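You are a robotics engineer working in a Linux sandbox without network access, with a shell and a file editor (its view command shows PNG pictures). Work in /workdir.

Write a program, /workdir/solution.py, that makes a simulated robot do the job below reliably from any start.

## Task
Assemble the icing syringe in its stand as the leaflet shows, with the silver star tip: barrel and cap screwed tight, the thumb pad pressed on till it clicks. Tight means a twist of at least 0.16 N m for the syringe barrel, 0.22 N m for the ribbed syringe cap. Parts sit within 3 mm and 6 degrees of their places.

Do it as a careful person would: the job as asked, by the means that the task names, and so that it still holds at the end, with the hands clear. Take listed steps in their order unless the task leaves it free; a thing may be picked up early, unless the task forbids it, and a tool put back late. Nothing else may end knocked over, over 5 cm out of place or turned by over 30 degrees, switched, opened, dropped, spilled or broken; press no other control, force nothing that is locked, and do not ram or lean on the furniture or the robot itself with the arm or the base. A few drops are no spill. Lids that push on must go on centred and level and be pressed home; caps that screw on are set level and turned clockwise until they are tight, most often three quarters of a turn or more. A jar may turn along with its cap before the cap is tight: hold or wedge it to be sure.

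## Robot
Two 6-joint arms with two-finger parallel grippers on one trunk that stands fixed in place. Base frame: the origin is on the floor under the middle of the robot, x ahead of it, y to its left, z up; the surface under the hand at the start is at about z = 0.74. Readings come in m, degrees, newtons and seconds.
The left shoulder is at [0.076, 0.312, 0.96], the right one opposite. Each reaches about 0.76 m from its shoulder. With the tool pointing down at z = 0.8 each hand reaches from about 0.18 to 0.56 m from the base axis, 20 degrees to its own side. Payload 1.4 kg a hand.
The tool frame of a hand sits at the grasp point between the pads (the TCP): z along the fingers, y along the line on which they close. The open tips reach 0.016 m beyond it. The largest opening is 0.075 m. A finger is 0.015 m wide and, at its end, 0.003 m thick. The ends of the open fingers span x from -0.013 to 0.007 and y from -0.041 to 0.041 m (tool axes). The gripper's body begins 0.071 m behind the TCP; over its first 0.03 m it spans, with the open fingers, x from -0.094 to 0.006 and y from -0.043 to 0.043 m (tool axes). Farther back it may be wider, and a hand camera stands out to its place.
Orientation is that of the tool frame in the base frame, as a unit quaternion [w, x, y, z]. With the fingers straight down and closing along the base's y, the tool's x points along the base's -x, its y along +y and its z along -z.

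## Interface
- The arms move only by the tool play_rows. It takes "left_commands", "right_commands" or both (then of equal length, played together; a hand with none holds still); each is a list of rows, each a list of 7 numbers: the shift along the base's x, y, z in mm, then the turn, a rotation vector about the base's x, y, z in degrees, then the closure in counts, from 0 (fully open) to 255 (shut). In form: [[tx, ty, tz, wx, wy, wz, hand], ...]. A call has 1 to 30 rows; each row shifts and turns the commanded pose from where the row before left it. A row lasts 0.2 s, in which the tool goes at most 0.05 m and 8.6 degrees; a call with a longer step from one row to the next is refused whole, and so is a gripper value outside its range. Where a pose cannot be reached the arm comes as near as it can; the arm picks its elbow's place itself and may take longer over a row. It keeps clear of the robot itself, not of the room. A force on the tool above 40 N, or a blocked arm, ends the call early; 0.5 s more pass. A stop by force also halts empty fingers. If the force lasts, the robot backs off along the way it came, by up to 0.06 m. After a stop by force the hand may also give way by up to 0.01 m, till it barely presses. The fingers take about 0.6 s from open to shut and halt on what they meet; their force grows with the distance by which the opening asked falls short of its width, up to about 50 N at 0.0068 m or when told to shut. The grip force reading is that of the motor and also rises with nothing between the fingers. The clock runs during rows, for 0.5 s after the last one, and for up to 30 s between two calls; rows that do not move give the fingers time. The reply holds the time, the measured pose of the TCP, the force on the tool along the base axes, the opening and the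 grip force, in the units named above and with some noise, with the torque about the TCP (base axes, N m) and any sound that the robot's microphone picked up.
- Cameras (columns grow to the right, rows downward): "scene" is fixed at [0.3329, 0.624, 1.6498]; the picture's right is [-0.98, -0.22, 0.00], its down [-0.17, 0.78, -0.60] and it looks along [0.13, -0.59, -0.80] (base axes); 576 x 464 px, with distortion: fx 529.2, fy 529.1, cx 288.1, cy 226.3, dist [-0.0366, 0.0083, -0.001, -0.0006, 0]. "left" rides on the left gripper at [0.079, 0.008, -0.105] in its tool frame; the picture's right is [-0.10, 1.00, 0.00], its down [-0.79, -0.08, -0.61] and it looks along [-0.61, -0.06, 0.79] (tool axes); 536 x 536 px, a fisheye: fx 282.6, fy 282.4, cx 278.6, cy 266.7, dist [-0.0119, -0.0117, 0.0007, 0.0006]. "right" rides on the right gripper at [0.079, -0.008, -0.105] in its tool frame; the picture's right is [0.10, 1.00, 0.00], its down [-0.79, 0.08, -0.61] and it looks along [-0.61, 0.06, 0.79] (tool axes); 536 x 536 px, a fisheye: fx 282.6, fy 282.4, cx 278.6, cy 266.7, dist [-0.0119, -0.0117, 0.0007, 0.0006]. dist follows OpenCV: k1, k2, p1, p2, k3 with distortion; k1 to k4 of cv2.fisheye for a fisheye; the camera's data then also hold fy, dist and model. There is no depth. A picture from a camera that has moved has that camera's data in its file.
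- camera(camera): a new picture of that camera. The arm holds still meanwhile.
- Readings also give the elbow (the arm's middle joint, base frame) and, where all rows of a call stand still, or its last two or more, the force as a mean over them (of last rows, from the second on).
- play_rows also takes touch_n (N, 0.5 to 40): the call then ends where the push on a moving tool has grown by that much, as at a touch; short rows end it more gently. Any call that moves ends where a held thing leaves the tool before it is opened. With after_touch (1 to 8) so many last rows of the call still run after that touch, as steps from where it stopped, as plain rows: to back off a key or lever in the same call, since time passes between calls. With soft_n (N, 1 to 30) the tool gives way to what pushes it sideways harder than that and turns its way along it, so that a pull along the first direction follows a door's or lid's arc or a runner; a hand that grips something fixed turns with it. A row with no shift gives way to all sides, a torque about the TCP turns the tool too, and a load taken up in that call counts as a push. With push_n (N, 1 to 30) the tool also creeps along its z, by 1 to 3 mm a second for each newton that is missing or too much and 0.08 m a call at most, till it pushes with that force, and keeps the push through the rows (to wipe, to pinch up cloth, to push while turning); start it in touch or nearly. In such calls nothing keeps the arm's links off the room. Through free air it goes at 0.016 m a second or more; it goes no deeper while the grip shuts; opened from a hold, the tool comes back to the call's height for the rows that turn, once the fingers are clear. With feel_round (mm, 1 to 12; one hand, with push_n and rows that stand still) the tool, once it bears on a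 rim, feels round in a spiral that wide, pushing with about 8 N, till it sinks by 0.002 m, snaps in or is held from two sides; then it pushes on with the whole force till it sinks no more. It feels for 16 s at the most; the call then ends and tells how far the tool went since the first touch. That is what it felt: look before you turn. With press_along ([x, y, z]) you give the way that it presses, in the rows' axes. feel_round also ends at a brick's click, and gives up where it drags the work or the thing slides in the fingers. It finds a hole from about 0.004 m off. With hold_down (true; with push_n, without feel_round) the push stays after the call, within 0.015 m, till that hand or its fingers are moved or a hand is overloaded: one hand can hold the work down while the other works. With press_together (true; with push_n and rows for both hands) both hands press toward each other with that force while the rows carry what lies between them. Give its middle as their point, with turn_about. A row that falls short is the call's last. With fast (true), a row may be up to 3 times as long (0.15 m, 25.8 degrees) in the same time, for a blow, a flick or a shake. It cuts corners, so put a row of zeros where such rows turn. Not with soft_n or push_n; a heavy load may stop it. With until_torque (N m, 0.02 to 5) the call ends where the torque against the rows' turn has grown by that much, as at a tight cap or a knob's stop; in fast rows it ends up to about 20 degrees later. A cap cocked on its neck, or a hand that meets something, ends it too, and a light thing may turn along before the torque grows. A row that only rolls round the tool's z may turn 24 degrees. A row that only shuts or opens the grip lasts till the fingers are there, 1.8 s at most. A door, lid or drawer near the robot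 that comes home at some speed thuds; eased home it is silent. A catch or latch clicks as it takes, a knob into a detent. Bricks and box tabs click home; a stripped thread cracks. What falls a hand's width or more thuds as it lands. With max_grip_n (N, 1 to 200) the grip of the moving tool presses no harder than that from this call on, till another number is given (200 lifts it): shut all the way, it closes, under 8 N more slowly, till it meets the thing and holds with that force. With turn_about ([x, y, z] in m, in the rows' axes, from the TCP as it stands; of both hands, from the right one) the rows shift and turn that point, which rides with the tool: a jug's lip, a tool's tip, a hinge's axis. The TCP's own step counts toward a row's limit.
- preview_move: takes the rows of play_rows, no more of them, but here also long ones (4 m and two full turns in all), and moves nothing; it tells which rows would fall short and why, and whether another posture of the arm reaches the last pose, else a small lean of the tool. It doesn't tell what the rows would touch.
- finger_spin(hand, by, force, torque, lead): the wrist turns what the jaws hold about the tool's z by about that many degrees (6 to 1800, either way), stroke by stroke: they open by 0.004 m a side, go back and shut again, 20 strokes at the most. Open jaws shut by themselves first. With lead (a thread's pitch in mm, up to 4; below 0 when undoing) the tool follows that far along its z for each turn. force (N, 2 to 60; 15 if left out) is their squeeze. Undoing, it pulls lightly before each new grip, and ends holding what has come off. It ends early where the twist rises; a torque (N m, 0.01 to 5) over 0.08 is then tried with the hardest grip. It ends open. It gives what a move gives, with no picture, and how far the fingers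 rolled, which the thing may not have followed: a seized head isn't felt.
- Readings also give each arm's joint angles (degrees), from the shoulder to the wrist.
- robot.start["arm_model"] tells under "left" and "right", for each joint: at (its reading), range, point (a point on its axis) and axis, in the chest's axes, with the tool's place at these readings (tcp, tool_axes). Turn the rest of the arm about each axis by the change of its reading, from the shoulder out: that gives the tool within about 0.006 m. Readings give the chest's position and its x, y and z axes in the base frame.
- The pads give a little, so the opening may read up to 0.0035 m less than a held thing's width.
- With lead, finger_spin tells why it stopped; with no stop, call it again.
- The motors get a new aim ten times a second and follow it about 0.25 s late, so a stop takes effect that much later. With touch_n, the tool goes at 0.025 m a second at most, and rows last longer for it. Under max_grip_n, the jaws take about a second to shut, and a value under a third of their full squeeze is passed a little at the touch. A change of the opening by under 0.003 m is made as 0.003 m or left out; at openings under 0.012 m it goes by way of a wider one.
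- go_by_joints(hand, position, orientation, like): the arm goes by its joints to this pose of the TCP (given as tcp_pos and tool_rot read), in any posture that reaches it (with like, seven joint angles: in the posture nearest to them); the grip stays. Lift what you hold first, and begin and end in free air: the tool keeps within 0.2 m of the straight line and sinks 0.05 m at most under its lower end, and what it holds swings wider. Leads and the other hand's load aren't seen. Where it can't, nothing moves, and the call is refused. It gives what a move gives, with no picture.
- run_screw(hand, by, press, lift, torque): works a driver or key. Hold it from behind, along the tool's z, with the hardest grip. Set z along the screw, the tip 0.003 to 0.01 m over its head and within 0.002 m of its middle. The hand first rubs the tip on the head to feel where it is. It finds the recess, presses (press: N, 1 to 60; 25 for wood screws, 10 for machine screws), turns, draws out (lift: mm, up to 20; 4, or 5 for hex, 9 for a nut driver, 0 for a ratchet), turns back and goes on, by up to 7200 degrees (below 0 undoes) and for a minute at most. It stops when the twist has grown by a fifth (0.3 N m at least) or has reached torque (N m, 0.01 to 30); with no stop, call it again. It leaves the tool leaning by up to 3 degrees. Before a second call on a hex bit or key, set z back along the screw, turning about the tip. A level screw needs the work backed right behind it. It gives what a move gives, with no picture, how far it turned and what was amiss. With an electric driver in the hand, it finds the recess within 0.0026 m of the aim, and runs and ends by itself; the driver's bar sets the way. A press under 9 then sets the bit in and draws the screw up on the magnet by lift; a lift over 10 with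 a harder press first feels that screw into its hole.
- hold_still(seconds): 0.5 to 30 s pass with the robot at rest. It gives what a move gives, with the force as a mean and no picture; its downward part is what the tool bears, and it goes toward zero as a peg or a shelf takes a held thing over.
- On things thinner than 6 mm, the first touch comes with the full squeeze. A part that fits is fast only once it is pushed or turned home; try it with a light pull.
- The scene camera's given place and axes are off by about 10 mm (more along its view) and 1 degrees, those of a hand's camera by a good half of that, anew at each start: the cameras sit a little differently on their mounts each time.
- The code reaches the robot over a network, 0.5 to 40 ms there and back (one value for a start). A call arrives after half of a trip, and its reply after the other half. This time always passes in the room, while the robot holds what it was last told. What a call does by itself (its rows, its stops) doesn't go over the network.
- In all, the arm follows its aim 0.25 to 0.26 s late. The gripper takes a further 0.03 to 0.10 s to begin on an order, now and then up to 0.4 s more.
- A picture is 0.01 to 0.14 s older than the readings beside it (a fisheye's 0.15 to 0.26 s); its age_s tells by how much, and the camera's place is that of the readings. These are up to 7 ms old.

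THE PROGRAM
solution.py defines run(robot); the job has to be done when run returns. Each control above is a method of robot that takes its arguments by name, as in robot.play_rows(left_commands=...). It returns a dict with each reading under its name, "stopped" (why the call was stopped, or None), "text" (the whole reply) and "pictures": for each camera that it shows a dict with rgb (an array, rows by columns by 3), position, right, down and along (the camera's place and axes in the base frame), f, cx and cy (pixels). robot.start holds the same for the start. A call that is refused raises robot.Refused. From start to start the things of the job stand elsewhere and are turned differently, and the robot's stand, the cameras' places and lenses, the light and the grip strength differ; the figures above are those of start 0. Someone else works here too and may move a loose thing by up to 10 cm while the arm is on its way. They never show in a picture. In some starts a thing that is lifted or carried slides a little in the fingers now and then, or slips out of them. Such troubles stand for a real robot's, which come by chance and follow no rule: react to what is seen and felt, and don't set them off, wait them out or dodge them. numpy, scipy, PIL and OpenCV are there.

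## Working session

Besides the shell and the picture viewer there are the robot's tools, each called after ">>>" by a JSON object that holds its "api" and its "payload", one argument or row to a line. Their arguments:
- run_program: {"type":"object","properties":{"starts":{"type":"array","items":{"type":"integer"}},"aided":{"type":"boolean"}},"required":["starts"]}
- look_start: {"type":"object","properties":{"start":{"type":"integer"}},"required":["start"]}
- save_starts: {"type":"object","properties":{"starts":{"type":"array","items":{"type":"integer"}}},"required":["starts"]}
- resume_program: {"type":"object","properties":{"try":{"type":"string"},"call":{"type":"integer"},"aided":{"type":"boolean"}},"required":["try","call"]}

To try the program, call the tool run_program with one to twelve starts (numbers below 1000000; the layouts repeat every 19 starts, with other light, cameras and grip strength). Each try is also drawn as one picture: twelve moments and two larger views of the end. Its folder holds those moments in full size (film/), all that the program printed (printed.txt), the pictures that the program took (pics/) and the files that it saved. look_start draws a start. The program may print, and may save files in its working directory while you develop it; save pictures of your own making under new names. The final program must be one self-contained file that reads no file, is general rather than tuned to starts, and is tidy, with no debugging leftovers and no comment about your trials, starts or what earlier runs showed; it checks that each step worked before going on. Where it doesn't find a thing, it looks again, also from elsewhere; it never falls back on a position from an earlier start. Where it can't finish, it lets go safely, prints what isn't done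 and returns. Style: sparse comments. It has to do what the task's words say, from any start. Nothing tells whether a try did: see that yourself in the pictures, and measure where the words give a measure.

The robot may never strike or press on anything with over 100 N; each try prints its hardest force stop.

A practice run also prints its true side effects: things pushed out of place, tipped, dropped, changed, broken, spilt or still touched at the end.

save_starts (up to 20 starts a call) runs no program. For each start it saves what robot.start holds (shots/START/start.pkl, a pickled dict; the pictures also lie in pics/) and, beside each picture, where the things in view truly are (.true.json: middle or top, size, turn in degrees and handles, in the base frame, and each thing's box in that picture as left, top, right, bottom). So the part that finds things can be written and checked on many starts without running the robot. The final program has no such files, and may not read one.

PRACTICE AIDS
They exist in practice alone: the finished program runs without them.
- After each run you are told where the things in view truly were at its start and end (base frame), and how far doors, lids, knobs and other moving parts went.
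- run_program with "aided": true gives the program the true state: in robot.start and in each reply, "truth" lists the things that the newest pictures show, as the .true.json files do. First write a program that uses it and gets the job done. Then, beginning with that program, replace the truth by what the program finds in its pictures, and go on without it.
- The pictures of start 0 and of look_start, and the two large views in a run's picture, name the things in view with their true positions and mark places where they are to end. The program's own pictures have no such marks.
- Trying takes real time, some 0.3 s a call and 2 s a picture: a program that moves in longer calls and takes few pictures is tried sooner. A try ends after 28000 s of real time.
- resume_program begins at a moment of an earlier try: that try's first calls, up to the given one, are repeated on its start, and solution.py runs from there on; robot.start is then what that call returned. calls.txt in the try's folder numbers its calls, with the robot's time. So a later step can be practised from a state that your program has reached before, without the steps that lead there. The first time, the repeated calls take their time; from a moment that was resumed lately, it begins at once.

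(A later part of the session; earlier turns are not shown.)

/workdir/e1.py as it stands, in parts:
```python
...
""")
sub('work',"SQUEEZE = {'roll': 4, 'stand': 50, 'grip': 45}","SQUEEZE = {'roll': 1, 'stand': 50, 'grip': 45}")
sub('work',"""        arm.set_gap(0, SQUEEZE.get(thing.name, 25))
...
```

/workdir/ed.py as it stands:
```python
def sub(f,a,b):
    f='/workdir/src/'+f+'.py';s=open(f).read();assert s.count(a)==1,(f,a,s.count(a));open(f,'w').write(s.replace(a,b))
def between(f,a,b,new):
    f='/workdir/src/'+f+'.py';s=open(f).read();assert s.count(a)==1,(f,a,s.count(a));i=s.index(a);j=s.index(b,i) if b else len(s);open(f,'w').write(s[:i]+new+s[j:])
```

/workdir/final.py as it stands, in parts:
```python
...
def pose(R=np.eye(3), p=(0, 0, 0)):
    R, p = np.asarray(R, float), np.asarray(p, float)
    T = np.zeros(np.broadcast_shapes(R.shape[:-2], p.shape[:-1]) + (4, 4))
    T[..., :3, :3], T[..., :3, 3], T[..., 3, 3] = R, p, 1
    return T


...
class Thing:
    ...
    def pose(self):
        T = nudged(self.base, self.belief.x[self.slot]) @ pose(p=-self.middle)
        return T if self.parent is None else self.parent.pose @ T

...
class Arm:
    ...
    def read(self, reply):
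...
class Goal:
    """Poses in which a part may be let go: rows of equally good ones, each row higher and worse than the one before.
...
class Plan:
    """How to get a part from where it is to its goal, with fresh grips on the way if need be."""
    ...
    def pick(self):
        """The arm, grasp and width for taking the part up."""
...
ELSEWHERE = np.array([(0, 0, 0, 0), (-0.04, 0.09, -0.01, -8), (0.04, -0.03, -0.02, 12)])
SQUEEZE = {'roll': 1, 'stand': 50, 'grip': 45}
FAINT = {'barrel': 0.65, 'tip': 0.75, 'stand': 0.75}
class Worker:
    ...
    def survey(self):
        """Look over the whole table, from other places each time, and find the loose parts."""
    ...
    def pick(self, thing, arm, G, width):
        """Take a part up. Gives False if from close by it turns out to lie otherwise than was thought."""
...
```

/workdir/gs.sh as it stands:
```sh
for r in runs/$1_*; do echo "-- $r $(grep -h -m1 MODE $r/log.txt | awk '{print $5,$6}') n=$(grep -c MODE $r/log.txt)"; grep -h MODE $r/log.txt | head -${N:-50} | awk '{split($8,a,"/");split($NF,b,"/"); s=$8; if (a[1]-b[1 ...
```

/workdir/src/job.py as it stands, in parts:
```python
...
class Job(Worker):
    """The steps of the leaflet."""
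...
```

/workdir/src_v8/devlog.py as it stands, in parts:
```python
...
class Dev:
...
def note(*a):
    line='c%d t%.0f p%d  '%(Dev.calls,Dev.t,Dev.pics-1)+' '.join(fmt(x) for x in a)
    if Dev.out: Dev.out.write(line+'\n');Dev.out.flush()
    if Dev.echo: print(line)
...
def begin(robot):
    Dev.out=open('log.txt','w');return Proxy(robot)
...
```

>>> {"api": "run_program", "payload": {
  "starts": [115,116,118,117,119,134,137,154],
  "aided": true
}}

```text
start 115: the program ran to its end; ended at 667 s after 602 calls; force stops 0; side effects: none; picture: runs/068_start115/film.png
truly, at the start (base frame, m): syringe stand middle [0.507, 0.015, 0.782], turned -179.0 degrees; six-sided syringe nose middle [0.573, 0.199, 0.765], turned 12.0 degrees; collared star tip middle [0.477, 0.221, 0.776], turned 9.0 degrees; chilled buttercream roll middle [0.562, 0.369, 0.781], turned -111.0 degrees; syringe plunger middle [0.515, -0.355, 0.792], turned 176.0 degrees; winged finger grip middle [0.559, -0.204, 0.754], turned -79.0 degrees; syringe barrel middle [0.46, 0.32, 0.772], turned 109.0 degrees; ribbed syringe cap middle [0.522, -0.3, 0.758], turned -90.0 degrees; thumb pad middle [0.59, -0.324, 0.76], turned -45.0 degrees; collared plain tip middle [0.522, 0.237, 0.781], turned -90.0 degrees
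truly, at the end (base frame, m): syringe stand middle [0.507, 0.015, 0.782], turned -179.0 degrees; six-sided syringe nose middle [0.573, 0.199, 0.765], turned 12.0 degrees; collared star tip middle [0.477, 0.221, 0.776], turned 9.0 degrees; chilled buttercream roll middle [0.511, 0.367, 0.781], turned -109.0 degrees; syringe plunger middle [0.515, -0.355, 0.792], turned 176.0 degrees; winged finger grip middle [0.559, -0.204, 0.754], turned -79.0 degrees; syringe barrel middle [0.448, 0.323, 0.771], turned 143.0 degrees; ribbed syringe cap middle [0.522, -0.3, 0.758], turned -90.0 degrees; thumb pad middle [0.59, -0.324, 0.76], turned -45.0 degrees; collared plain tip middle [0.522, 0.237, 0.78], turned -90.0 degrees; syringe parts board middle [0.522, 0.0, 0.763], turned -90.0 degrees

start 116: the program ran to its end; ended at 661 s after 584 calls; force stops 0; side effects: none; picture: runs/068_start116/film.png
truly, at the start (base frame, m): syringe stand middle [0.522, -0.05, 0.782], turned -90.0 degrees; six-sided syringe nose middle [0.557, 0.078, 0.765], turned 31.0 degrees; collared star tip middle [0.485, 0.127, 0.776], turned -13.0 degrees; chilled buttercream roll middle [0.519, 0.369, 0.771], turned -7.0 degrees; syringe plunger middle [0.382, -0.202, 0.751], turned 107.0 degrees; winged finger grip middle [0.547, -0.251, 0.754], turned -30.0 degrees; syringe barrel middle [0.457, 0.281, 0.772], turned -90.0 degrees; ribbed syringe cap middle [0.59, -0.465, 0.754], turned -15.0 degrees; thumb pad middle [0.436, -0.313, 0.75], turned 123.0 degrees; syringe parts board middle [0.522, -0.05, 0.763], turned -90.0 degrees; collared plain tip middle [0.522, 0.187, 0.781], turned -90.0 degrees; syringe leaflet middle [0.763, -0.245, 0.873], turned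 -92.0 degrees
truly, at the end (base frame, m): syringe stand middle [0.522, -0.05, 0.782], turned -90.0 degrees; six-sided syringe nose middle [0.557, 0.078, 0.765], turned 31.0 degrees; collared star tip middle [0.485, 0.127, 0.776], turned -13.0 degrees; chilled buttercream roll middle [0.481, 0.365, 0.771], turned -12.0 degrees; syringe plunger middle [0.382, -0.202, 0.751], turned 107.0 degrees; winged finger grip middle [0.547, -0.251, 0.754], turned -30.0 degrees; syringe barrel middle [0.457, 0.278, 0.772], turned -82.0 degrees; ribbed syringe cap middle [0.59, -0.465, 0.754], turned -15.0 degrees; thumb pad middle [0.436, -0.313, 0.75], turned 123.0 degrees; collared plain tip middle [0.522, 0.187, 0.78], turned -90.0 degrees; syringe parts board middle [0.522, -0.05, 0.763], turned -90.0 degrees

start 118: the program ran to its end; ended at 212 s after 160 calls; force stops 0; side effects: syringe cream broken; picture: runs/068_start118/film.png
truly, at the start (base frame, m): syringe stand middle [0.522, -0.1, 0.782], turned -90.0 degrees; six-sided syringe nose middle [0.465, 0.011, 0.765], turned -111.0 degrees; collared star tip middle [0.574, 0.129, 0.776], turned -22.0 degrees; chilled buttercream roll middle [0.481, 0.187, 0.781], turned -4.0 degrees; syringe plunger middle [0.553, -0.195, 0.792], turned 52.0 degrees; winged finger grip middle [0.522, -0.303, 0.754], turned -30.0 degrees; syringe barrel middle [0.687, 0.352, 0.762], turned -157.0 degrees; ribbed syringe cap middle [0.586, -0.471, 0.758], turned -93.0 degrees; thumb pad middle [0.435, -0.429, 0.75], turned 12.0 degrees; collared plain tip middle [0.522, 0.137, 0.781], turned -90.0 degrees
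truly, at the end (base frame, m): syringe stand middle [0.522, -0.1, 0.782], turned -90.0 degrees; six-sided syringe nose middle [0.465, 0.011, 0.765], turned -111.0 degrees; collared star tip middle [0.574, 0.129, 0.776], turned -22.0 degrees; chilled buttercream roll middle [0.464, 0.189, 0.781], turned -12.0 degrees; syringe plunger middle [0.553, -0.195, 0.792], turned 52.0 degrees; winged finger grip middle [0.522, -0.303, 0.754], turned -30.0 degrees; syringe barrel middle [0.687, 0.352, 0.762], turned -157.0 degrees; ribbed syringe cap middle [0.586, -0.471, 0.758], turned -93.0 degrees; thumb pad middle [0.435, -0.429, 0.75], turned 12.0 degrees; collared plain tip middle [0.522, 0.137, 0.78], turned -90.0 degrees; syringe parts board middle [0.522, -0.1, 0.763], turned -90.0 degrees

start 117: the program ran to its end; ended at 269 s after 158 calls; force stops 0; side effects: none; picture: runs/068_start117/film.png
truly, at the start (base frame, m): syringe stand middle [0.546, 0.006, 0.782], turned 11.0 degrees; six-sided syringe nose middle [0.568, 0.138, 0.765], turned 51.0 degrees; collared star tip middle [0.439, 0.16, 0.766], turned 114.0 degrees; chilled buttercream roll middle [0.458, 0.353, 0.781], turned -37.0 degrees; syringe plunger middle [0.637, -0.107, 0.766], turned 111.0 degrees; winged finger grip middle [0.461, -0.224, 0.754], turned -59.0 degrees; syringe barrel middle [0.545, 0.291, 0.772], turned 47.0 degrees; ribbed syringe cap middle [0.516, -0.333, 0.758], turned 118.0 degrees; thumb pad middle [0.59, -0.323, 0.76], turned 154.0 degrees; collared plain tip middle [0.522, 0.237, 0.781], turned -90.0 degrees; syringe parts board middle [0.522, 0.0, 0.763], turned -90.0 degrees
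truly, at the end (base frame, m): syringe stand middle [0.546, 0.006, 0.782], turned 11.0 degrees; six-sided syringe nose middle [0.568, 0.138, 0.765], turned 51.0 degrees; collared star tip middle [0.439, 0.16, 0.766], turned 114.0 degrees; chilled buttercream roll middle [0.46, 0.352, 0.781], turned -27.0 degrees; syringe plunger middle [0.637, -0.107, 0.766], turned 111.0 degrees; winged finger grip middle [0.461, -0.224, 0.754], turned -59.0 degrees; syringe barrel middle [0.546, 0.293, 0.772], turned 56.0 degrees; ribbed syringe cap middle [0.516, -0.333, 0.758], turned 118.0 degrees; thumb pad middle [0.59, -0.323, 0.76], turned 154.0 degrees; collared plain tip middle [0.522, 0.237, 0.78], turned -90.0 degrees; syringe parts board middle [0.522, 0.0, 0.763], turned -90.0 degrees

start 119: the program ran to its end; ended at 100 s after 48 calls; force stops 0; side effects: syringe cream broken; picture: runs/068_start119/film.png
truly, at the start (base frame, m): syringe stand middle [0.587, -0.005, 0.782], turned 83.0 degrees; six-sided syringe nose middle [0.522, 0.115, 0.765], turned -90.0 degrees; collared star tip middle [0.476, 0.062, 0.776], turned -38.0 degrees; chilled buttercream roll middle [0.589, 0.328, 0.781], turned 180.0 degrees; syringe plunger middle [0.552, -0.108, 0.792], turned -43.0 degrees; winged finger grip middle [0.459, -0.202, 0.754], turned 128.0 degrees; syringe barrel middle [0.503, 0.381, 0.772], turned -112.0 degrees; ribbed syringe cap middle [0.581, -0.349, 0.758], turned 88.0 degrees; thumb pad middle [0.522, -0.372, 0.76], turned -90.0 degrees; syringe parts board middle [0.522, 0.0, 0.763], turned -90.0 degrees; collared plain tip middle [0.522, 0.237, 0.781], turned -90.0 degrees
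truly, at the end (base frame, m): syringe stand middle [0.587, -0.005, 0.782], turned 83.0 degrees; six-sided syringe nose middle [0.522, 0.115, 0.765], turned -90.0 degrees; collared star tip middle [0.476, 0.062, 0.776], turned -38.0 degrees; chilled buttercream roll middle [0.589, 0.327, 0.781], turned 176.0 degrees; syringe plunger middle [0.552, -0.108, 0.792], turned -43.0 degrees; winged finger grip middle [0.459, -0.202, 0.754], turned 128.0 degrees; syringe barrel middle [0.501, 0.378, 0.772], turned -120.0 degrees; ribbed syringe cap middle [0.581, -0.349, 0.758], turned 88.0 degrees; thumb pad middle [0.522, -0.372, 0.76], turned -90.0 degrees; collared plain tip middle [0.522, 0.237, 0.78], turned -90.0 degrees; syringe parts board middle [0.522, 0.0, 0.763], turned -90.0 degrees

start 134: the program ran to its end; ended at 98 s after 46 calls; force stops 0; side effects: syringe cream broken; picture: runs/068_start134/film.png
truly, at the start (base frame, m): syringe stand middle [0.507, 0.015, 0.782], turned -179.0 degrees; six-sided syringe nose middle [0.573, 0.199, 0.765], turned 12.0 degrees; collared star tip middle [0.477, 0.221, 0.776], turned 9.0 degrees; chilled buttercream roll middle [0.562, 0.369, 0.781], turned -111.0 degrees; syringe plunger middle [0.515, -0.355, 0.792], turned 176.0 degrees; winged finger grip middle [0.559, -0.204, 0.754], turned -79.0 degrees; syringe barrel middle [0.46, 0.32, 0.772], turned 109.0 degrees; ribbed syringe cap middle [0.522, -0.3, 0.758], turned -90.0 degrees; thumb pad middle [0.59, -0.324, 0.76], turned -45.0 degrees; collared plain tip middle [0.522, 0.237, 0.781], turned -90.0 degrees
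truly, at the end (base frame, m): syringe stand middle [0.507, 0.015, 0.782], turned -179.0 degrees; six-sided syringe nose middle [0.573, 0.199, 0.765], turned 12.0 degrees; collared star tip middle [0.477, 0.221, 0.776], turned 9.0 degrees; chilled buttercream roll middle [0.559, 0.369, 0.781], turned -108.0 degrees; syringe plunger middle [0.515, -0.355, 0.792], turned 176.0 degrees; winged finger grip middle [0.559, -0.204, 0.754], turned -79.0 degrees; syringe barrel middle [0.458, 0.322, 0.772], turned 116.0 degrees; ribbed syringe cap middle [0.522, -0.3, 0.758], turned -90.0 degrees; thumb pad middle [0.59, -0.324, 0.76], turned -45.0 degrees; collared plain tip middle [0.522, 0.237, 0.78], turned -90.0 degrees; syringe parts board middle [0.522, 0.0, 0.763], turned -90.0 degrees

start 137: the program ran to its end; ended at 332 s after 260 calls; force stops 0; side effects: none; picture: runs/068_start137/film.png
truly, at the start (base frame, m): syringe stand middle [0.522, -0.1, 0.782], turned -90.0 degrees; six-sided syringe nose middle [0.465, 0.011, 0.765], turned -111.0 degrees; collared star tip middle [0.574, 0.129, 0.776], turned -22.0 degrees; chilled buttercream roll middle [0.481, 0.187, 0.781], turned -4.0 degrees; syringe plunger middle [0.553, -0.195, 0.792], turned 52.0 degrees; winged finger grip middle [0.522, -0.303, 0.754], turned -30.0 degrees; syringe barrel middle [0.687, 0.352, 0.762], turned -157.0 degrees; ribbed syringe cap middle [0.586, -0.471, 0.758], turned -93.0 degrees; thumb pad middle [0.435, -0.429, 0.75], turned 12.0 degrees; syringe parts board middle [0.522, -0.1, 0.763], turned -90.0 degrees; collared plain tip middle [0.522, 0.137, 0.781], turned -90.0 degrees; syringe leaflet middle [0.74, -0.333, 0.873], turned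 -90.0 degrees
truly, at the end (base frame, m): syringe stand middle [0.522, -0.1, 0.782], turned -90.0 degrees; six-sided syringe nose middle [0.465, 0.011, 0.765], turned -111.0 degrees; collared star tip middle [0.574, 0.129, 0.776], turned -22.0 degrees; chilled buttercream roll middle [0.412, 0.188, 0.755], turned -90.0 degrees; syringe plunger middle [0.553, -0.195, 0.792], turned 52.0 degrees; winged finger grip middle [0.522, -0.303, 0.754], turned -30.0 degrees; syringe barrel middle [0.687, 0.352, 0.762], turned -157.0 degrees; ribbed syringe cap middle [0.586, -0.471, 0.758], turned -93.0 degrees; thumb pad middle [0.435, -0.429, 0.75], turned 12.0 degrees; collared plain tip middle [0.522, 0.137, 0.78], turned -90.0 degrees; syringe parts board middle [0.522, -0.1, 0.763], turned -90.0 degrees

start 154: the program ran to its end; ended at 594 s after 456 calls; force stops 0; side effects: none; picture: runs/068_start154/film.png
truly, at the start (base frame, m): syringe stand middle [0.522, -0.05, 0.782], turned -90.0 degrees; six-sided syringe nose middle [0.557, 0.078, 0.765], turned 31.0 degrees; collared star tip middle [0.485, 0.127, 0.776], turned -13.0 degrees; chilled buttercream roll middle [0.519, 0.369, 0.771], turned -7.0 degrees; syringe plunger middle [0.382, -0.202, 0.751], turned 107.0 degrees; winged finger grip middle [0.547, -0.251, 0.754], turned -30.0 degrees; syringe barrel middle [0.457, 0.281, 0.772], turned -90.0 degrees; ribbed syringe cap middle [0.59, -0.465, 0.754], turned -15.0 degrees; thumb pad middle [0.436, -0.313, 0.75], turned 123.0 degrees; syringe parts board middle [0.522, -0.05, 0.763], turned -90.0 degrees; collared plain tip middle [0.522, 0.187, 0.781], turned -90.0 degrees; syringe leaflet middle [0.763, -0.245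, 0.873], turned -92.0 degrees
truly, at the end (base frame, m): syringe stand middle [0.522, -0.05, 0.782], turned -90.0 degrees; six-sided syringe nose middle [0.557, 0.078, 0.765], turned 31.0 degrees; collared star tip middle [0.485, 0.127, 0.776], turned -13.0 degrees; chilled buttercream roll middle [0.489, 0.365, 0.771], turned -11.0 degrees; syringe plunger middle [0.382, -0.202, 0.751], turned 107.0 degrees; winged finger grip middle [0.547, -0.251, 0.754], turned -30.0 degrees; syringe barrel middle [0.457, 0.278, 0.772], turned -82.0 degrees; ribbed syringe cap middle [0.59, -0.465, 0.754], turned -15.0 degrees; thumb pad middle [0.436, -0.313, 0.75], turned 123.0 degrees; collared plain tip middle [0.522, 0.187, 0.78], turned -90.0 degrees; syringe parts board middle [0.522, -0.05, 0.763], turned -90.0 degrees
```

```bash
cd /workdir && ./gs.sh 068
```

```text
-- runs/068_start115 U 4 n=40
27.4/5.6 28.1/2.6>24.3/7.2>24.3/7.4 27.4/2.5>24.3/6.4>24.3/5.8 25.5/8.5>24.3/5.2>24.3/5.3 25.5/12.7>24.3/5.7>24.3/6.1 25.1/6.3 25.8/12.6>24.3/5.9>24.3/5.9 25.5/9.4>24.7/4.8>24.7/4.9 25.1/5.0 23.9/8.1 25.5/6.5 25.5/10.2>24.3/5.5>24.3/5.1 24.7/7.2 25.5/7.6>24.7/4.7>24.7/5.3 25.1/8.9>24.3/5.2>24.3/5.9 25.8/10.6>24.7/5.2>24.7/5.2 25.1/10.6>24.3/5.6>24.3/5.8 25.1/5.9 25.5/11.0>24.3/5.2>24.3/5.5 25.1/6.3 25.1/5.5 25.5/9.7>24.3/5.3>24.3/5.9 25.1/8.5>24.3/6.2>24.3/6.0 25.5/7.8>24.7/4.7>24.7/5.1 23.9/5.7 25.8/7.9>25.1/4.2>25.1/4.3 26.2/12.8>24.3/5.1>24.7/5.9 25.1/7.7>24.3/5.7>24.3/5.5 25.1/6.9 25.1/6.3 25.1/8.9>24.3/5.6>24.3/6.3 25.8/11.1>24.7/5.1>24.7/5.0 25.1/6.4>24.3/6.0>24.3/5.9 25.1/4.4 25.1/5.9 25.5/6.4 25.8/7.6>25.1/4.1>25.1/4.1 25.1/5.8>24.3/5.3>24.3/5.1 25.1/4.7 25.1/5.7 
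-- runs/068_start116 U 4 n=40
27.4/8.4>25.8/5.9>25.8/5.4 27.7/3.7 27.7/3.0 28.5/2.6>25.4/6.2>25.4/5.4 27.4/3.1 27.4/10.9>25.1/5.8>25.1/6.3 26.6/6.9>25.0/5.8>25.0/5.6 25.4/9.9>24.6/5.9>24.6/6.6 25.4/7.2 25.1/6.6 25.1/6.6 25.4/6.2 25.6/5.2 26.4/9.8>24.3/6.7>24.3/6.5 26.6/3.0 25.3/10.9>24.3/5.9>24.3/6.4 25.0/6.2 24.6/6.8 24.8/7.2 25.6/8.4>24.3/6.4>24.3/6.0 25.4/4.8 25.0/6.0 25.3/6.5 25.9/8.5>25.3/4.0>25.3/4.2 26.1/7.4>25.3/4.0>25.3/4.8 26.6/3.6 26.6/3.3 24.8/7.6>24.3/6.3>24.3/6.0 25.0/5.8 25.3/5.8 24.6/6.2 24.8/7.6>24.3/6.2>24.3/5.9 25.0/9.1>24.3/5.7>24.3/5.9 26.4/2.4 26.4/2.9 26.2/2.8 24.6/5.4 24.8/7.6>24.3/5.6>24.3/5.6 25.1/5.3 24.8/6.5 
-- runs/068_start117 V 4 n=40
28.9/1.9>25.8/6.1 27.2/12.8>25.8/6.4 26.9/5.0 26.9/4.4 26.9/5.3 27.2/6.4 28.6/2.6>25.5/6.5 27.2/6.2>26.5/4.4 26.9/5.0 27.2/6.2 26.9/4.9 27.2/6.3 26.9/5.3 27.2/5.7 26.9/5.5 27.2/6.1 26.9/5.7 26.9/4.3 26.9/4.5 26.5/4.3 27.5/2.6 26.9/6.3 26.9/5.4 27.5/3.4 26.5/4.1 26.9/6.1 26.9/5.7 27.5/3.2 26.9/7.8>25.2/6.5 27.9/2.7>25.2/7.3 26.9/9.9>25.2/6.5 27.9/2.5>25.2/6.9 27.9/2.5>25.2/7.4 26.5/7.6>25.2/7.1 27.9/2.8>24.1/7.5 25.2/7.0 24.8/6.4 26.9/12.8>24.5/6.9 26.2/8.6>24.5/7.1 26.5/10.1>24.5/7.4 
-- runs/068_start118 U 4 n=10
27.3/5.4>26.8/4.1>26.8/3.9 27.1/5.8 26.8/13.4>25.6/5.8>25.6/6.8 27.0/6.2 28.6/2.1>25.6/5.8>25.6/6.0 28.5/2.5>25.3/6.1>25.5/6.5 26.4/8.2>25.3/6.5>25.3/6.6 28.2/2.5>25.3/6.7>25.3/6.6 28.1/2.2>25.2/7.3>25.2/7.4 28.1/2.9>21.1/4.3>21.6/6.7 
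-- runs/068_start119 V 4 n=2
26.0/6.6 27.9/3.3>20.4/1.7 
-- runs/068_start134 W 4 n=2
28.1/3.3>25.8/5.1>25.8/5.0>25.8/5.2 27.7/2.5>21.7/6.9>22.0/7.3>22.0/7.0 
-- runs/068_start137 W 4 n=16
27.2/5.2 27.2/5.2 27.0/4.8 26.8/5.5 28.4/2.5>25.6/5.8>25.6/6.2>25.6/5.9 26.4/4.8 26.2/7.9>25.6/6.2>25.6/5.7>25.6/5.8 27.6/13.0>25.4/6.0>23.6/7.7>23.6/7.3 24.8/8.8>24.2/6.5>24.2/5.8>24.2/6.2 25.4/9.6>24.4/5.1>24.4/5.5>24.4/5.7 24.4/8.8 24.6/6.3 24.8/5.5 24.8/9.6 24.4/5.5 24.8/6.4 
-- runs/068_start154 W 4 n=40
26.6/10.9>25.7/5.8>25.7/5.5>25.7/6.0 27.5/1.8 28.4/2.3>25.3/5.2>25.3/5.8>25.3/6.2 27.9/13.7>25.3/5.5>25.3/6.2>25.3/5.9 25.3/5.9 25.7/6.5 27.3/3.3>24.4/6.1>24.4/6.1>24.4/6.4 25.1/6.6 25.3/8.8>24.4/6.2>24.4/6.2>24.4/6.4 24.9/5.9 25.5/7.7 25.3/5.9 25.5/9.5>24.6/5.7>24.6/5.6>24.6/5.9 24.9/7.7>24.4/5.7>24.4/6.3>24.4/6.5 25.3/10.0>24.4/6.0>24.4/5.6>24.4/5.3 24.9/8.3>24.4/6.5>24.4/5.9>24.4/6.0 25.5/8.6>24.2/6.7>24.2/6.3>24.2/6.3 25.1/6.9>24.6/5.6>24.6/6.4>24.6/5.5 24.9/7.4>24.4/5.9>24.4/6.1>24.4/5.9 24.6/7.2 25.3/8.4 25.3/5.5 26.0/12.4>24.4/5.9>24.4/5.8>24.4/6.1 25.3/7.0 24.6/7.0 24.9/9.1>24.4/6.5>24.4/5.8>24.4/5.8 25.5/11.2>24.4/6.1>24.4/6.6>24.4/6.4 25.1/6.7 25.1/5.6 24.6/5.9 26.0/3.6 25.3/10.6>24.4/6.2>24.4/6.1>24.4/6.1 25.3/9.5>24.4/6.5>24.4/6.5>24.4/5.6 24.9/5.9 24.6/7.4 25.1/6.6 24.6/7.2 25.5/9.4>24.9/5.3>24.9/5.1>24.9/5.2 25.5/7.2 25.7/11.9>24.6/5.3>24.6/5.8>24.6/5.7 
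```

```bash
cd /workdir && cat > x_grip10.py <<'E'
import sys,os,time
os.environ['OMP_NUM_THREADS']=os.environ['OPENBLAS_NUM_THREADS']='1'
sys.path[:0]=['/workdir/src']
from devlog import *
from job import *
import job,work
class Done(Exception): pass
MODES={115:4,118:4,119:4,134:4,77:3,136:3,137:3,111:2.3}
def run(robot):
    limit=MODES[int(os.getcwd().split('start')[-1])]
    raw=robot;robot=begin(robot);w=Job(robot);roll=w.scene['roll']
    plain=Arm.set_gap
    def state(arm): return '%.1f/%.1f'%(arm.gap*1e3,arm.reply[arm.side+'_grasp_force'])+'!'*bool(arm.reply['stopped'])
    def set_gap(arm,gap,newtons=200):
        if gap: return plain(arm,gap,newtons)
        for k in range(64):
            g=0.0446+0.0004*(k*3%8)
            plain(arm,0.052);plain(arm,g);g0=arm.gap
            t=Dev.t;plain(arm,0,limit)
            out=['%.1fs'%(Dev.t-t),state(arm)]
            if arm.reply[arm.side+'_grasp_force']<0.95*limit: plain(arm,0,1);out.append(state(arm))
            for n in (6,12):
                arm.read(robot.play_rows(**{arm.side+'_commands':[[0,0,0.2*(-1)**i,0,0,0,arm.closure] for i in range(n)]}));out.append(state(arm))
            note('MODE',limit,'%.1f'%(g0*1e3),*out)
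            if arm.gap<0.0232: break
        plain(arm,0.046)
        raise Done
    Arm.set_gap=set_gap
    for _ in range(3):
        w.survey()
        arm,G,width=Plan(w.scene,roll,Goal(pose(p=[.28,-.04,.88])[None,None],0.06)).pick()
        try: w.pick(roll,arm,G,width)
        except Stuck: continue
        except Done: return
E
cp x_grip10.py solution.py
cat > gs2.sh <<'E'
for r in runs/$1_*; do echo "-- $r $(grep -h -m1 MODE $r/log.txt | awk '{print $5}') n=$(grep -c MODE $r/log.txt)"; grep -h MODE $r/log.txt | head -${N:-24} | awk '{split($8,a,"/");split($NF,b,"/"); s=$6":"$8; if (a[1]-b[1]>0.45||b[1]-a[1]>0.45||$0~/!/) s=s">"$NF; printf "%s ",s}'; echo; grep -h MODE $r/log.txt | tail -1 | cut -d' ' -f6-; done
E
chmod +x gs2.sh
```

```text
(no output)
```

>>> {"api": "run_program", "payload": {
  "starts": [115,118,119,134,77,136,137,111],
  "aided": true
}}

```text
start 115: the program ran to its end; ended at 624 s after 371 calls; force stops 0; side effects: syringe cream broken; picture: runs/069_start115/film.png
truly, at the start (base frame, m): syringe stand middle [0.507, 0.015, 0.782], turned -179.0 degrees; six-sided syringe nose middle [0.573, 0.199, 0.765], turned 12.0 degrees; collared star tip middle [0.477, 0.221, 0.776], turned 9.0 degrees; chilled buttercream roll middle [0.562, 0.369, 0.781], turned -111.0 degrees; syringe plunger middle [0.515, -0.355, 0.792], turned 176.0 degrees; winged finger grip middle [0.559, -0.204, 0.754], turned -79.0 degrees; syringe barrel middle [0.46, 0.32, 0.772], turned 109.0 degrees; ribbed syringe cap middle [0.522, -0.3, 0.758], turned -90.0 degrees; thumb pad middle [0.59, -0.324, 0.76], turned -45.0 degrees; collared plain tip middle [0.522, 0.237, 0.781], turned -90.0 degrees
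truly, at the end (base frame, m): syringe stand middle [0.507, 0.015, 0.782], turned -179.0 degrees; six-sided syringe nose middle [0.573, 0.199, 0.765], turned 12.0 degrees; collared star tip middle [0.477, 0.221, 0.776], turned 9.0 degrees; chilled buttercream roll middle [0.565, 0.37, 0.781], turned -109.0 degrees; syringe plunger middle [0.515, -0.355, 0.792], turned 176.0 degrees; winged finger grip middle [0.559, -0.204, 0.754], turned -79.0 degrees; syringe barrel middle [0.458, 0.322, 0.772], turned 116.0 degrees; ribbed syringe cap middle [0.522, -0.3, 0.758], turned -90.0 degrees; thumb pad middle [0.59, -0.324, 0.76], turned -45.0 degrees; collared plain tip middle [0.522, 0.237, 0.78], turned -90.0 degrees; syringe parts board middle [0.522, 0.0, 0.763], turned -90.0 degrees

start 118: the program ran to its end; ended at 316 s after 178 calls; force stops 0; side effects: syringe cream broken; picture: runs/069_start118/film.png
truly, at the start (base frame, m): syringe stand middle [0.522, -0.1, 0.782], turned -90.0 degrees; six-sided syringe nose middle [0.465, 0.011, 0.765], turned -111.0 degrees; collared star tip middle [0.574, 0.129, 0.776], turned -22.0 degrees; chilled buttercream roll middle [0.481, 0.187, 0.781], turned -4.0 degrees; syringe plunger middle [0.553, -0.195, 0.792], turned 52.0 degrees; winged finger grip middle [0.522, -0.303, 0.754], turned -30.0 degrees; syringe barrel middle [0.687, 0.352, 0.762], turned -157.0 degrees; ribbed syringe cap middle [0.586, -0.471, 0.758], turned -93.0 degrees; thumb pad middle [0.435, -0.429, 0.75], turned 12.0 degrees; collared plain tip middle [0.522, 0.137, 0.781], turned -90.0 degrees
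truly, at the end (base frame, m): syringe stand middle [0.522, -0.1, 0.782], turned -90.0 degrees; six-sided syringe nose middle [0.465, 0.011, 0.765], turned -111.0 degrees; collared star tip middle [0.574, 0.129, 0.776], turned -22.0 degrees; chilled buttercream roll middle [0.481, 0.187, 0.781], turned -12.0 degrees; syringe plunger middle [0.553, -0.195, 0.792], turned 52.0 degrees; winged finger grip middle [0.522, -0.303, 0.754], turned -30.0 degrees; syringe barrel middle [0.687, 0.352, 0.762], turned -157.0 degrees; ribbed syringe cap middle [0.586, -0.471, 0.758], turned -93.0 degrees; thumb pad middle [0.435, -0.429, 0.75], turned 12.0 degrees; collared plain tip middle [0.522, 0.137, 0.78], turned -90.0 degrees; syringe parts board middle [0.522, -0.1, 0.763], turned -90.0 degrees

start 119: the program ran to its end; ended at 628 s after 374 calls; force stops 0; side effects: none; picture: runs/069_start119/film.png
truly, at the start (base frame, m): syringe stand middle [0.587, -0.005, 0.782], turned 83.0 degrees; six-sided syringe nose middle [0.522, 0.115, 0.765], turned -90.0 degrees; collared star tip middle [0.476, 0.062, 0.776], turned -38.0 degrees; chilled buttercream roll middle [0.589, 0.328, 0.781], turned 180.0 degrees; syringe plunger middle [0.552, -0.108, 0.792], turned -43.0 degrees; winged finger grip middle [0.459, -0.202, 0.754], turned 128.0 degrees; syringe barrel middle [0.503, 0.381, 0.772], turned -112.0 degrees; ribbed syringe cap middle [0.581, -0.349, 0.758], turned 88.0 degrees; thumb pad middle [0.522, -0.372, 0.76], turned -90.0 degrees; syringe parts board middle [0.522, 0.0, 0.763], turned -90.0 degrees; collared plain tip middle [0.522, 0.237, 0.781], turned -90.0 degrees
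truly, at the end (base frame, m): syringe stand middle [0.587, -0.005, 0.782], turned 83.0 degrees; six-sided syringe nose middle [0.522, 0.115, 0.765], turned -90.0 degrees; collared star tip middle [0.476, 0.062, 0.776], turned -38.0 degrees; chilled buttercream roll middle [0.587, 0.325, 0.781], turned 175.0 degrees; syringe plunger middle [0.552, -0.108, 0.792], turned -43.0 degrees; winged finger grip middle [0.459, -0.202, 0.754], turned 128.0 degrees; syringe barrel middle [0.501, 0.378, 0.772], turned -120.0 degrees; ribbed syringe cap middle [0.581, -0.349, 0.758], turned 88.0 degrees; thumb pad middle [0.522, -0.372, 0.76], turned -90.0 degrees; collared plain tip middle [0.522, 0.237, 0.78], turned -90.0 degrees; syringe parts board middle [0.522, 0.0, 0.763], turned -90.0 degrees

start 134: the program ran to its end; ended at 209 s after 113 calls; force stops 0; side effects: syringe cream broken; picture: runs/069_start134/film.png
truly, at the start (base frame, m): syringe stand middle [0.507, 0.015, 0.782], turned -179.0 degrees; six-sided syringe nose middle [0.573, 0.199, 0.765], turned 12.0 degrees; collared star tip middle [0.477, 0.221, 0.776], turned 9.0 degrees; chilled buttercream roll middle [0.562, 0.369, 0.781], turned -111.0 degrees; syringe plunger middle [0.515, -0.355, 0.792], turned 176.0 degrees; winged finger grip middle [0.559, -0.204, 0.754], turned -79.0 degrees; syringe barrel middle [0.46, 0.32, 0.772], turned 109.0 degrees; ribbed syringe cap middle [0.522, -0.3, 0.758], turned -90.0 degrees; thumb pad middle [0.59, -0.324, 0.76], turned -45.0 degrees; collared plain tip middle [0.522, 0.237, 0.781], turned -90.0 degrees
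truly, at the end (base frame, m): syringe stand middle [0.507, 0.015, 0.782], turned -179.0 degrees; six-sided syringe nose middle [0.573, 0.199, 0.765], turned 12.0 degrees; collared star tip middle [0.477, 0.221, 0.776], turned 9.0 degrees; chilled buttercream roll middle [0.562, 0.369, 0.781], turned -109.0 degrees; syringe plunger middle [0.515, -0.355, 0.792], turned 176.0 degrees; winged finger grip middle [0.559, -0.204, 0.754], turned -79.0 degrees; syringe barrel middle [0.458, 0.322, 0.772], turned 116.0 degrees; ribbed syringe cap middle [0.522, -0.3, 0.758], turned -90.0 degrees; thumb pad middle [0.59, -0.324, 0.76], turned -45.0 degrees; collared plain tip middle [0.522, 0.237, 0.78], turned -90.0 degrees; syringe parts board middle [0.522, 0.0, 0.763], turned -90.0 degrees

start 77: the program ran to its end; ended at 637 s after 405 calls; force stops 0; side effects: none; picture: runs/069_start77/film.png
truly, at the start (base frame, m): syringe stand middle [0.507, 0.015, 0.782], turned -179.0 degrees; six-sided syringe nose middle [0.573, 0.199, 0.765], turned 12.0 degrees; collared star tip middle [0.477, 0.221, 0.776], turned 9.0 degrees; chilled buttercream roll middle [0.562, 0.369, 0.781], turned -111.0 degrees; syringe plunger middle [0.515, -0.355, 0.792], turned 176.0 degrees; winged finger grip middle [0.559, -0.204, 0.754], turned -79.0 degrees; syringe barrel middle [0.46, 0.32, 0.772], turned 109.0 degrees; ribbed syringe cap middle [0.522, -0.3, 0.758], turned -90.0 degrees; thumb pad middle [0.59, -0.324, 0.76], turned -45.0 degrees; collared plain tip middle [0.522, 0.237, 0.781], turned -90.0 degrees
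truly, at the end (base frame, m): syringe stand middle [0.507, 0.015, 0.782], turned -179.0 degrees; six-sided syringe nose middle [0.573, 0.199, 0.765], turned 12.0 degrees; collared star tip middle [0.477, 0.221, 0.776], turned 9.0 degrees; chilled buttercream roll middle [0.563, 0.369, 0.781], turned -109.0 degrees; syringe plunger middle [0.515, -0.355, 0.792], turned 176.0 degrees; winged finger grip middle [0.559, -0.204, 0.754], turned -79.0 degrees; syringe barrel middle [0.458, 0.322, 0.772], turned 116.0 degrees; ribbed syringe cap middle [0.522, -0.3, 0.758], turned -90.0 degrees; thumb pad middle [0.59, -0.324, 0.76], turned -45.0 degrees; collared plain tip middle [0.522, 0.237, 0.78], turned -90.0 degrees; syringe parts board middle [0.522, 0.0, 0.763], turned -90.0 degrees

start 136: the program ran to its end; ended at 340 s after 193 calls; force stops 0; side effects: syringe cream broken; picture: runs/069_start136/film.png
truly, at the start (base frame, m): syringe stand middle [0.546, 0.006, 0.782], turned 11.0 degrees; six-sided syringe nose middle [0.568, 0.138, 0.765], turned 51.0 degrees; collared star tip middle [0.439, 0.16, 0.766], turned 114.0 degrees; chilled buttercream roll middle [0.458, 0.353, 0.781], turned -37.0 degrees; winged finger grip middle [0.461, -0.224, 0.754], turned -59.0 degrees; syringe barrel middle [0.545, 0.291, 0.772], turned 47.0 degrees; ribbed syringe cap middle [0.516, -0.333, 0.758], turned 118.0 degrees; thumb pad middle [0.59, -0.323, 0.76], turned 154.0 degrees; collared plain tip middle [0.522, 0.237, 0.781], turned -90.0 degrees; syringe parts board middle [0.522, 0.0, 0.763], turned -90.0 degrees
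truly, at the end (base frame, m): syringe stand middle [0.546, 0.006, 0.782], turned 11.0 degrees; six-sided syringe nose middle [0.568, 0.138, 0.765], turned 51.0 degrees; collared star tip middle [0.439, 0.16, 0.766], turned 114.0 degrees; chilled buttercream roll middle [0.461, 0.352, 0.781], turned -26.0 degrees; syringe plunger middle [0.637, -0.107, 0.766], turned 111.0 degrees; winged finger grip middle [0.461, -0.224, 0.754], turned -59.0 degrees; syringe barrel middle [0.546, 0.293, 0.772], turned 56.0 degrees; ribbed syringe cap middle [0.516, -0.333, 0.758], turned 118.0 degrees; thumb pad middle [0.59, -0.323, 0.76], turned 154.0 degrees; collared plain tip middle [0.522, 0.237, 0.78], turned -90.0 degrees; syringe parts board middle [0.522, 0.0, 0.763], turned -90.0 degrees

start 137: the program ran to its end; ended at 174 s after 94 calls; force stops 0; side effects: syringe cream broken; picture: runs/069_start137/film.png
truly, at the start (base frame, m): syringe stand middle [0.522, -0.1, 0.782], turned -90.0 degrees; six-sided syringe nose middle [0.465, 0.011, 0.765], turned -111.0 degrees; collared star tip middle [0.574, 0.129, 0.776], turned -22.0 degrees; chilled buttercream roll middle [0.481, 0.187, 0.781], turned -4.0 degrees; syringe plunger middle [0.553, -0.195, 0.792], turned 52.0 degrees; winged finger grip middle [0.522, -0.303, 0.754], turned -30.0 degrees; syringe barrel middle [0.687, 0.352, 0.762], turned -157.0 degrees; ribbed syringe cap middle [0.586, -0.471, 0.758], turned -93.0 degrees; thumb pad middle [0.435, -0.429, 0.75], turned 12.0 degrees; syringe parts board middle [0.522, -0.1, 0.763], turned -90.0 degrees; collared plain tip middle [0.522, 0.137, 0.781], turned -90.0 degrees; syringe leaflet middle [0.74, -0.333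, 0.873], turned -90.0 degrees
truly, at the end (base frame, m): syringe stand middle [0.522, -0.1, 0.782], turned -90.0 degrees; six-sided syringe nose middle [0.465, 0.011, 0.765], turned -111.0 degrees; collared star tip middle [0.574, 0.129, 0.776], turned -22.0 degrees; chilled buttercream roll middle [0.482, 0.187, 0.781], turned -11.0 degrees; syringe plunger middle [0.553, -0.195, 0.792], turned 52.0 degrees; winged finger grip middle [0.522, -0.303, 0.754], turned -30.0 degrees; syringe barrel middle [0.687, 0.352, 0.762], turned -157.0 degrees; ribbed syringe cap middle [0.586, -0.471, 0.758], turned -93.0 degrees; thumb pad middle [0.435, -0.429, 0.75], turned 12.0 degrees; collared plain tip middle [0.522, 0.137, 0.78], turned -90.0 degrees; syringe parts board middle [0.522, -0.1, 0.763], turned -90.0 degrees

start 111: the program ran to its end; ended at 253 s after 140 calls; force stops 0; side effects: syringe cream broken; picture: runs/069_start111/film.png
truly, at the start (base frame, m): syringe stand middle [0.608, -0.046, 0.78], turned -80.0 degrees; six-sided syringe nose middle [0.462, 0.115, 0.765], turned -138.0 degrees; collared star tip middle [0.599, 0.048, 0.766], turned -5.0 degrees; chilled buttercream roll middle [0.46, 0.241, 0.781], turned -129.0 degrees; syringe plunger middle [0.58, 0.144, 0.792], turned -56.0 degrees; winged finger grip middle [0.479, -0.241, 0.754], turned -144.0 degrees; syringe barrel middle [0.581, 0.325, 0.772], turned 5.0 degrees; ribbed syringe cap middle [0.556, -0.353, 0.758], turned -17.0 degrees; thumb pad middle [0.44, -0.339, 0.751], turned -118.0 degrees; syringe parts board middle [0.522, -0.05, 0.763], turned -90.0 degrees; collared plain tip middle [0.522, 0.187, 0.781], turned -90.0 degrees
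truly, at the end (base frame, m): syringe stand middle [0.608, -0.046, 0.78], turned -81.0 degrees; six-sided syringe nose middle [0.462, 0.115, 0.765], turned -138.0 degrees; collared star tip middle [0.599, 0.048, 0.766], turned -5.0 degrees; chilled buttercream roll middle [0.461, 0.24, 0.781], turned -130.0 degrees; syringe plunger middle [0.58, 0.144, 0.792], turned -56.0 degrees; winged finger grip middle [0.479, -0.241, 0.754], turned -144.0 degrees; syringe barrel middle [0.583, 0.325, 0.772], turned 10.0 degrees; ribbed syringe cap middle [0.556, -0.353, 0.758], turned -17.0 degrees; thumb pad middle [0.44, -0.339, 0.751], turned -118.0 degrees; collared plain tip middle [0.522, 0.187, 0.78], turned -90.0 degrees; syringe parts board middle [0.522, -0.05, 0.763], turned -90.0 degrees
```

```bash
cd /workdir && ./gs2.sh 069
```

```text
-- runs/069_start111 2.3 n=20
44.9:28.1/12.9>25.4/5.4 46.0:27.3/13.7>24.2/5.4 47.2:26.9/2.8 44.9:25.7/4.7 46.4:26.1/7.2>25.4/3.5 47.2:25.7/5.2 45.2:26.9/1.7 46.8:26.1/10.4>25.0/4.3 44.9:26.1/5.8 45.6:26.9/2.0 46.8:25.7/8.6>25.0/3.7 44.9:26.5/2.5 46.4:24.2/6.4 46.8:26.5/2.0 45.6:26.9/1.6 47.2:26.1/9.0>25.0/3.9 44.9:26.1/4.5 45.6:25.4/7.6>24.6/4.1 46.8:25.7/7.9>24.6/4.0 44.9:24.2/8.1>22.6/5.7 
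2.3 44.9 2.5s 24.2/8.1 22.2/6.8 22.6/5.7
-- runs/069_start115 4 n=64
44.8:27.0/3.4 46.0:27.4/4.1 46.7:28.1/8.2>26.2/4.2 45.2:28.1/2.6 46.0:28.1/2.7 46.7:26.2/5.0 45.2:28.1/3.6 46.0:28.1/11.8>25.8/5.3 44.8:26.6/8.5>25.8/5.4 46.0:27.0/10.3>25.8/5.4 46.7:27.7/10.6>25.5/6.2 44.5:26.6/8.8>25.8/4.5 46.0:27.4/5.6 47.9:27.0/8.9>26.2/4.7 45.2:28.1/3.6 47.1:26.2/8.5 44.8:27.4/7.1>26.6/3.6 45.6:27.0/11.2>25.8/6.4 46.7:26.6/10.6>25.5/6.0 44.5:26.6/8.1>25.8/5.5 46.0:27.7/2.0 46.7:26.2/6.9 46.0:27.7/2.9 46.7:26.2/8.5>25.5/5.8 
4 47.1 2.7s 22.4/8.5 20.9/6.1 20.9/6.9
-- runs/069_start118 4 n=29
45.0:27.8/10.4>26.2/5.2 46.2:27.4/6.2 46.9:27.0/12.1>25.6/6.4 44.7:27.1/9.8>26.1/5.7 46.0:27.4/6.3 46.9:26.6/10.3>25.6/6.2 45.7:26.8/5.4 46.6:26.7/8.7>26.1/5.4 45.1:27.6/7.0>27.0/3.9 46.0:26.7/11.4>25.6/6.2 46.6:26.8/9.4>26.0/5.3 45.0:27.0/9.4>26.1/5.1 46.0:26.6/10.7>25.6/5.3 47.5:26.6/8.5>25.8/5.5 44.9:26.6/7.7>26.0/4.9 46.0:28.2/13.6>25.6/6.4 44.7:26.1/6.2 45.9:26.2/8.8>25.6/5.9 46.6:27.1/9.8>25.3/6.1 45.4:26.6/5.9 46.4:28.2/2.8 46.9:27.1/12.7>25.6/5.8 45.6:26.8/4.7 46.5:28.2/2.6 
4 46.0 2.3s 24.8/14.1 19.9/7.3 19.9/8.0
-- runs/069_start119 4 n=64
44.9:27.9/2.3 45.9:27.9/3.0 46.8:27.0/10.2>25.6/6.1 44.7:27.6/2.9 46.5:26.5/8.3>25.8/4.4 47.7:26.0/5.5 44.9:26.5/6.1>26.0/4.1 46.1:27.9/2.4 44.8:26.2/5.7 46.1:26.3/10.2>24.9/6.2 46.9:26.9/3.0 44.9:27.6/2.8 46.5:25.3/7.4 47.0:26.0/3.9 45.1:27.0/2.7 47.0:27.2/2.7 44.9:26.5/5.6>26.0/4.0 46.1:25.1/6.6 47.0:26.6/7.2>25.9/4.1 44.9:26.9/2.5 45.8:26.2/10.5>25.2/4.8 47.2:25.8/6.2 45.5:25.9/11.4>24.5/6.1 46.5:26.2/12.3>24.9/5.4 
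4 46.3 2.0s 24.9/6.5 24.6/5.3 24.6/5.0
-- runs/069_start134 4 n=16
44.8:27.7/7.9>27.0/3.3 46.0:27.7/9.4>25.8/5.9 46.7:26.2/9.4 44.8:25.8/5.5 46.0:27.7/3.5 47.9:26.2/6.8 44.8:26.2/4.6 46.0:27.7/9.3>25.8/4.9 44.8:26.2/6.5 46.0:28.1/2.4 46.7:26.6/9.2>25.8/6.0 44.8:26.2/6.2 46.0:28.1/3.2 46.7:27.0/8.2>26.2/4.6 45.2:28.1/4.0 46.0:25.5/19.8>22.0/7.0 
4 46.0 2.4s 25.5/19.8 22.0/6.4 22.0/7.0
-- runs/069_start136 3 n=31
45.0:27.3/6.3 45.9:27.0/4.8 46.8:27.9/5.3 44.4:26.7/8.9>26.1/5.7 45.9:28.2/5.3>27.6/3.1 47.7:26.7/8.4>26.1/4.9 45.0:27.3/10.0>26.1/5.2 46.2:27.3/4.8 45.0:27.0/10.2>26.1/4.8 46.2:27.6/7.1>27.0/3.4 47.1:28.8/1.3 44.7:26.7/4.9 46.8:27.9/9.5>26.1/4.8 47.1:28.8/2.1 45.6:27.3/6.5>26.7/4.7 46.8:27.9/5.2>27.3/3.6 44.4:27.3/12.6>26.1/5.4 45.9:27.0/5.2 46.8:27.0/11.0>26.1/5.2 45.0:27.9/8.2>27.0/4.4 45.9:27.3/6.4 46.8:27.9/4.5 45.6:27.6/10.6>26.4/4.3 46.5:27.6/4.6 
3 45.0 2.0s 26.1/13.8 22.5/6.5 22.5/6.9
-- runs/069_start137 3 n=11
45.0:26.8/8.5>26.2/4.8 46.2:27.2/4.8 47.0:28.8/2.7 44.6:25.6/9.0 46.0:26.8/3.2 46.8:26.4/8.3>25.8/4.7 44.8:26.8/8.7>25.8/4.4 46.8:24.6/7.6 44.6:26.0/6.4 45.6:28.0/1.2>24.8/6.0 46.8:28.2/1.9>21.6/5.2 
3 46.8 1.9s 28.2/1.9 23.0/1.1 21.2/21.1 21.6/5.2
-- runs/069_start77 3 n=64
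45.0:26.8/7.8>26.3/4.7 46.3:30.7/2.3 46.8:28.3/2.4 45.5:29.9/1.7 46.0:30.4/2.2 47.3:29.4/11.3>26.5/4.2 45.5:30.9/2.6 46.8:29.1/1.4>28.1/2.6 45.0:27.0/3.8 46.0:30.7/2.3 47.6:30.2/1.4 45.2:29.6/2.5 45.8:30.4/2.4 47.3:29.1/3.1 45.0:29.4/2.5 46.3:30.7/2.9 44.7:29.1/2.7 46.3:30.7/1.9 46.8:31.2/2.3 45.2:29.9/2.4 45.8:30.2/2.8 47.3:28.9/2.3 45.8:30.2/2.0 46.3:30.7/2.2 
3 46.3 1.7s 30.7/2.0 30.9/2.3 30.7/1.8 30.7/2.5
```

```bash
cd /workdir && python - <<'E'
from ed import *
sub('work',"'roll': 1,","'roll': 4,")
E
python build.py | tail -5 && cp final.py solution.py && cp final.py final_v3.py && rm -rf src_v9 && cp -r src src_v9 && diff final_v2.py final_v3.py
```

```text
unused top []
unused methods []
unused attrs set()
dev words []
long lines []
1598c1598
< SQUEEZE = {'roll': 1, 'stand': 50, 'grip': 45}
---
> SQUEEZE = {'roll': 4, 'stand': 50, 'grip': 45}
1698,1706d1697
<     @staticmethod
<     def take_hold(arm, thing):
<         """Shut the fingers. On the soft roll they shut as gently as they can, and again if they stop at a mere touch."""
<         for tries_left in range(7)[::-1]:
<             arm.set_gap(0, SQUEEZE.get(thing.name, 25))
<             if thing.name != 'roll' or arm.gap < 0.0292 or not tries_left:
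<                 return
<             arm.set_gap(0.036 + 0.0015 * tries_left)
< 
1728c1719
<         self.take_hold(arm, thing)
---
>         arm.set_gap(0, SQUEEZE.get(thing.name, 25))
1836c1827
<         seat, turns = SEATS[name], spin(Z, rad(np.arange(0, 180, 15) if name == 'grip' else [0]))
---
>         seat, turns = SEATS[name], spin(Z, rad([0, 60, 120] if name == 'grip' else [0]))
```

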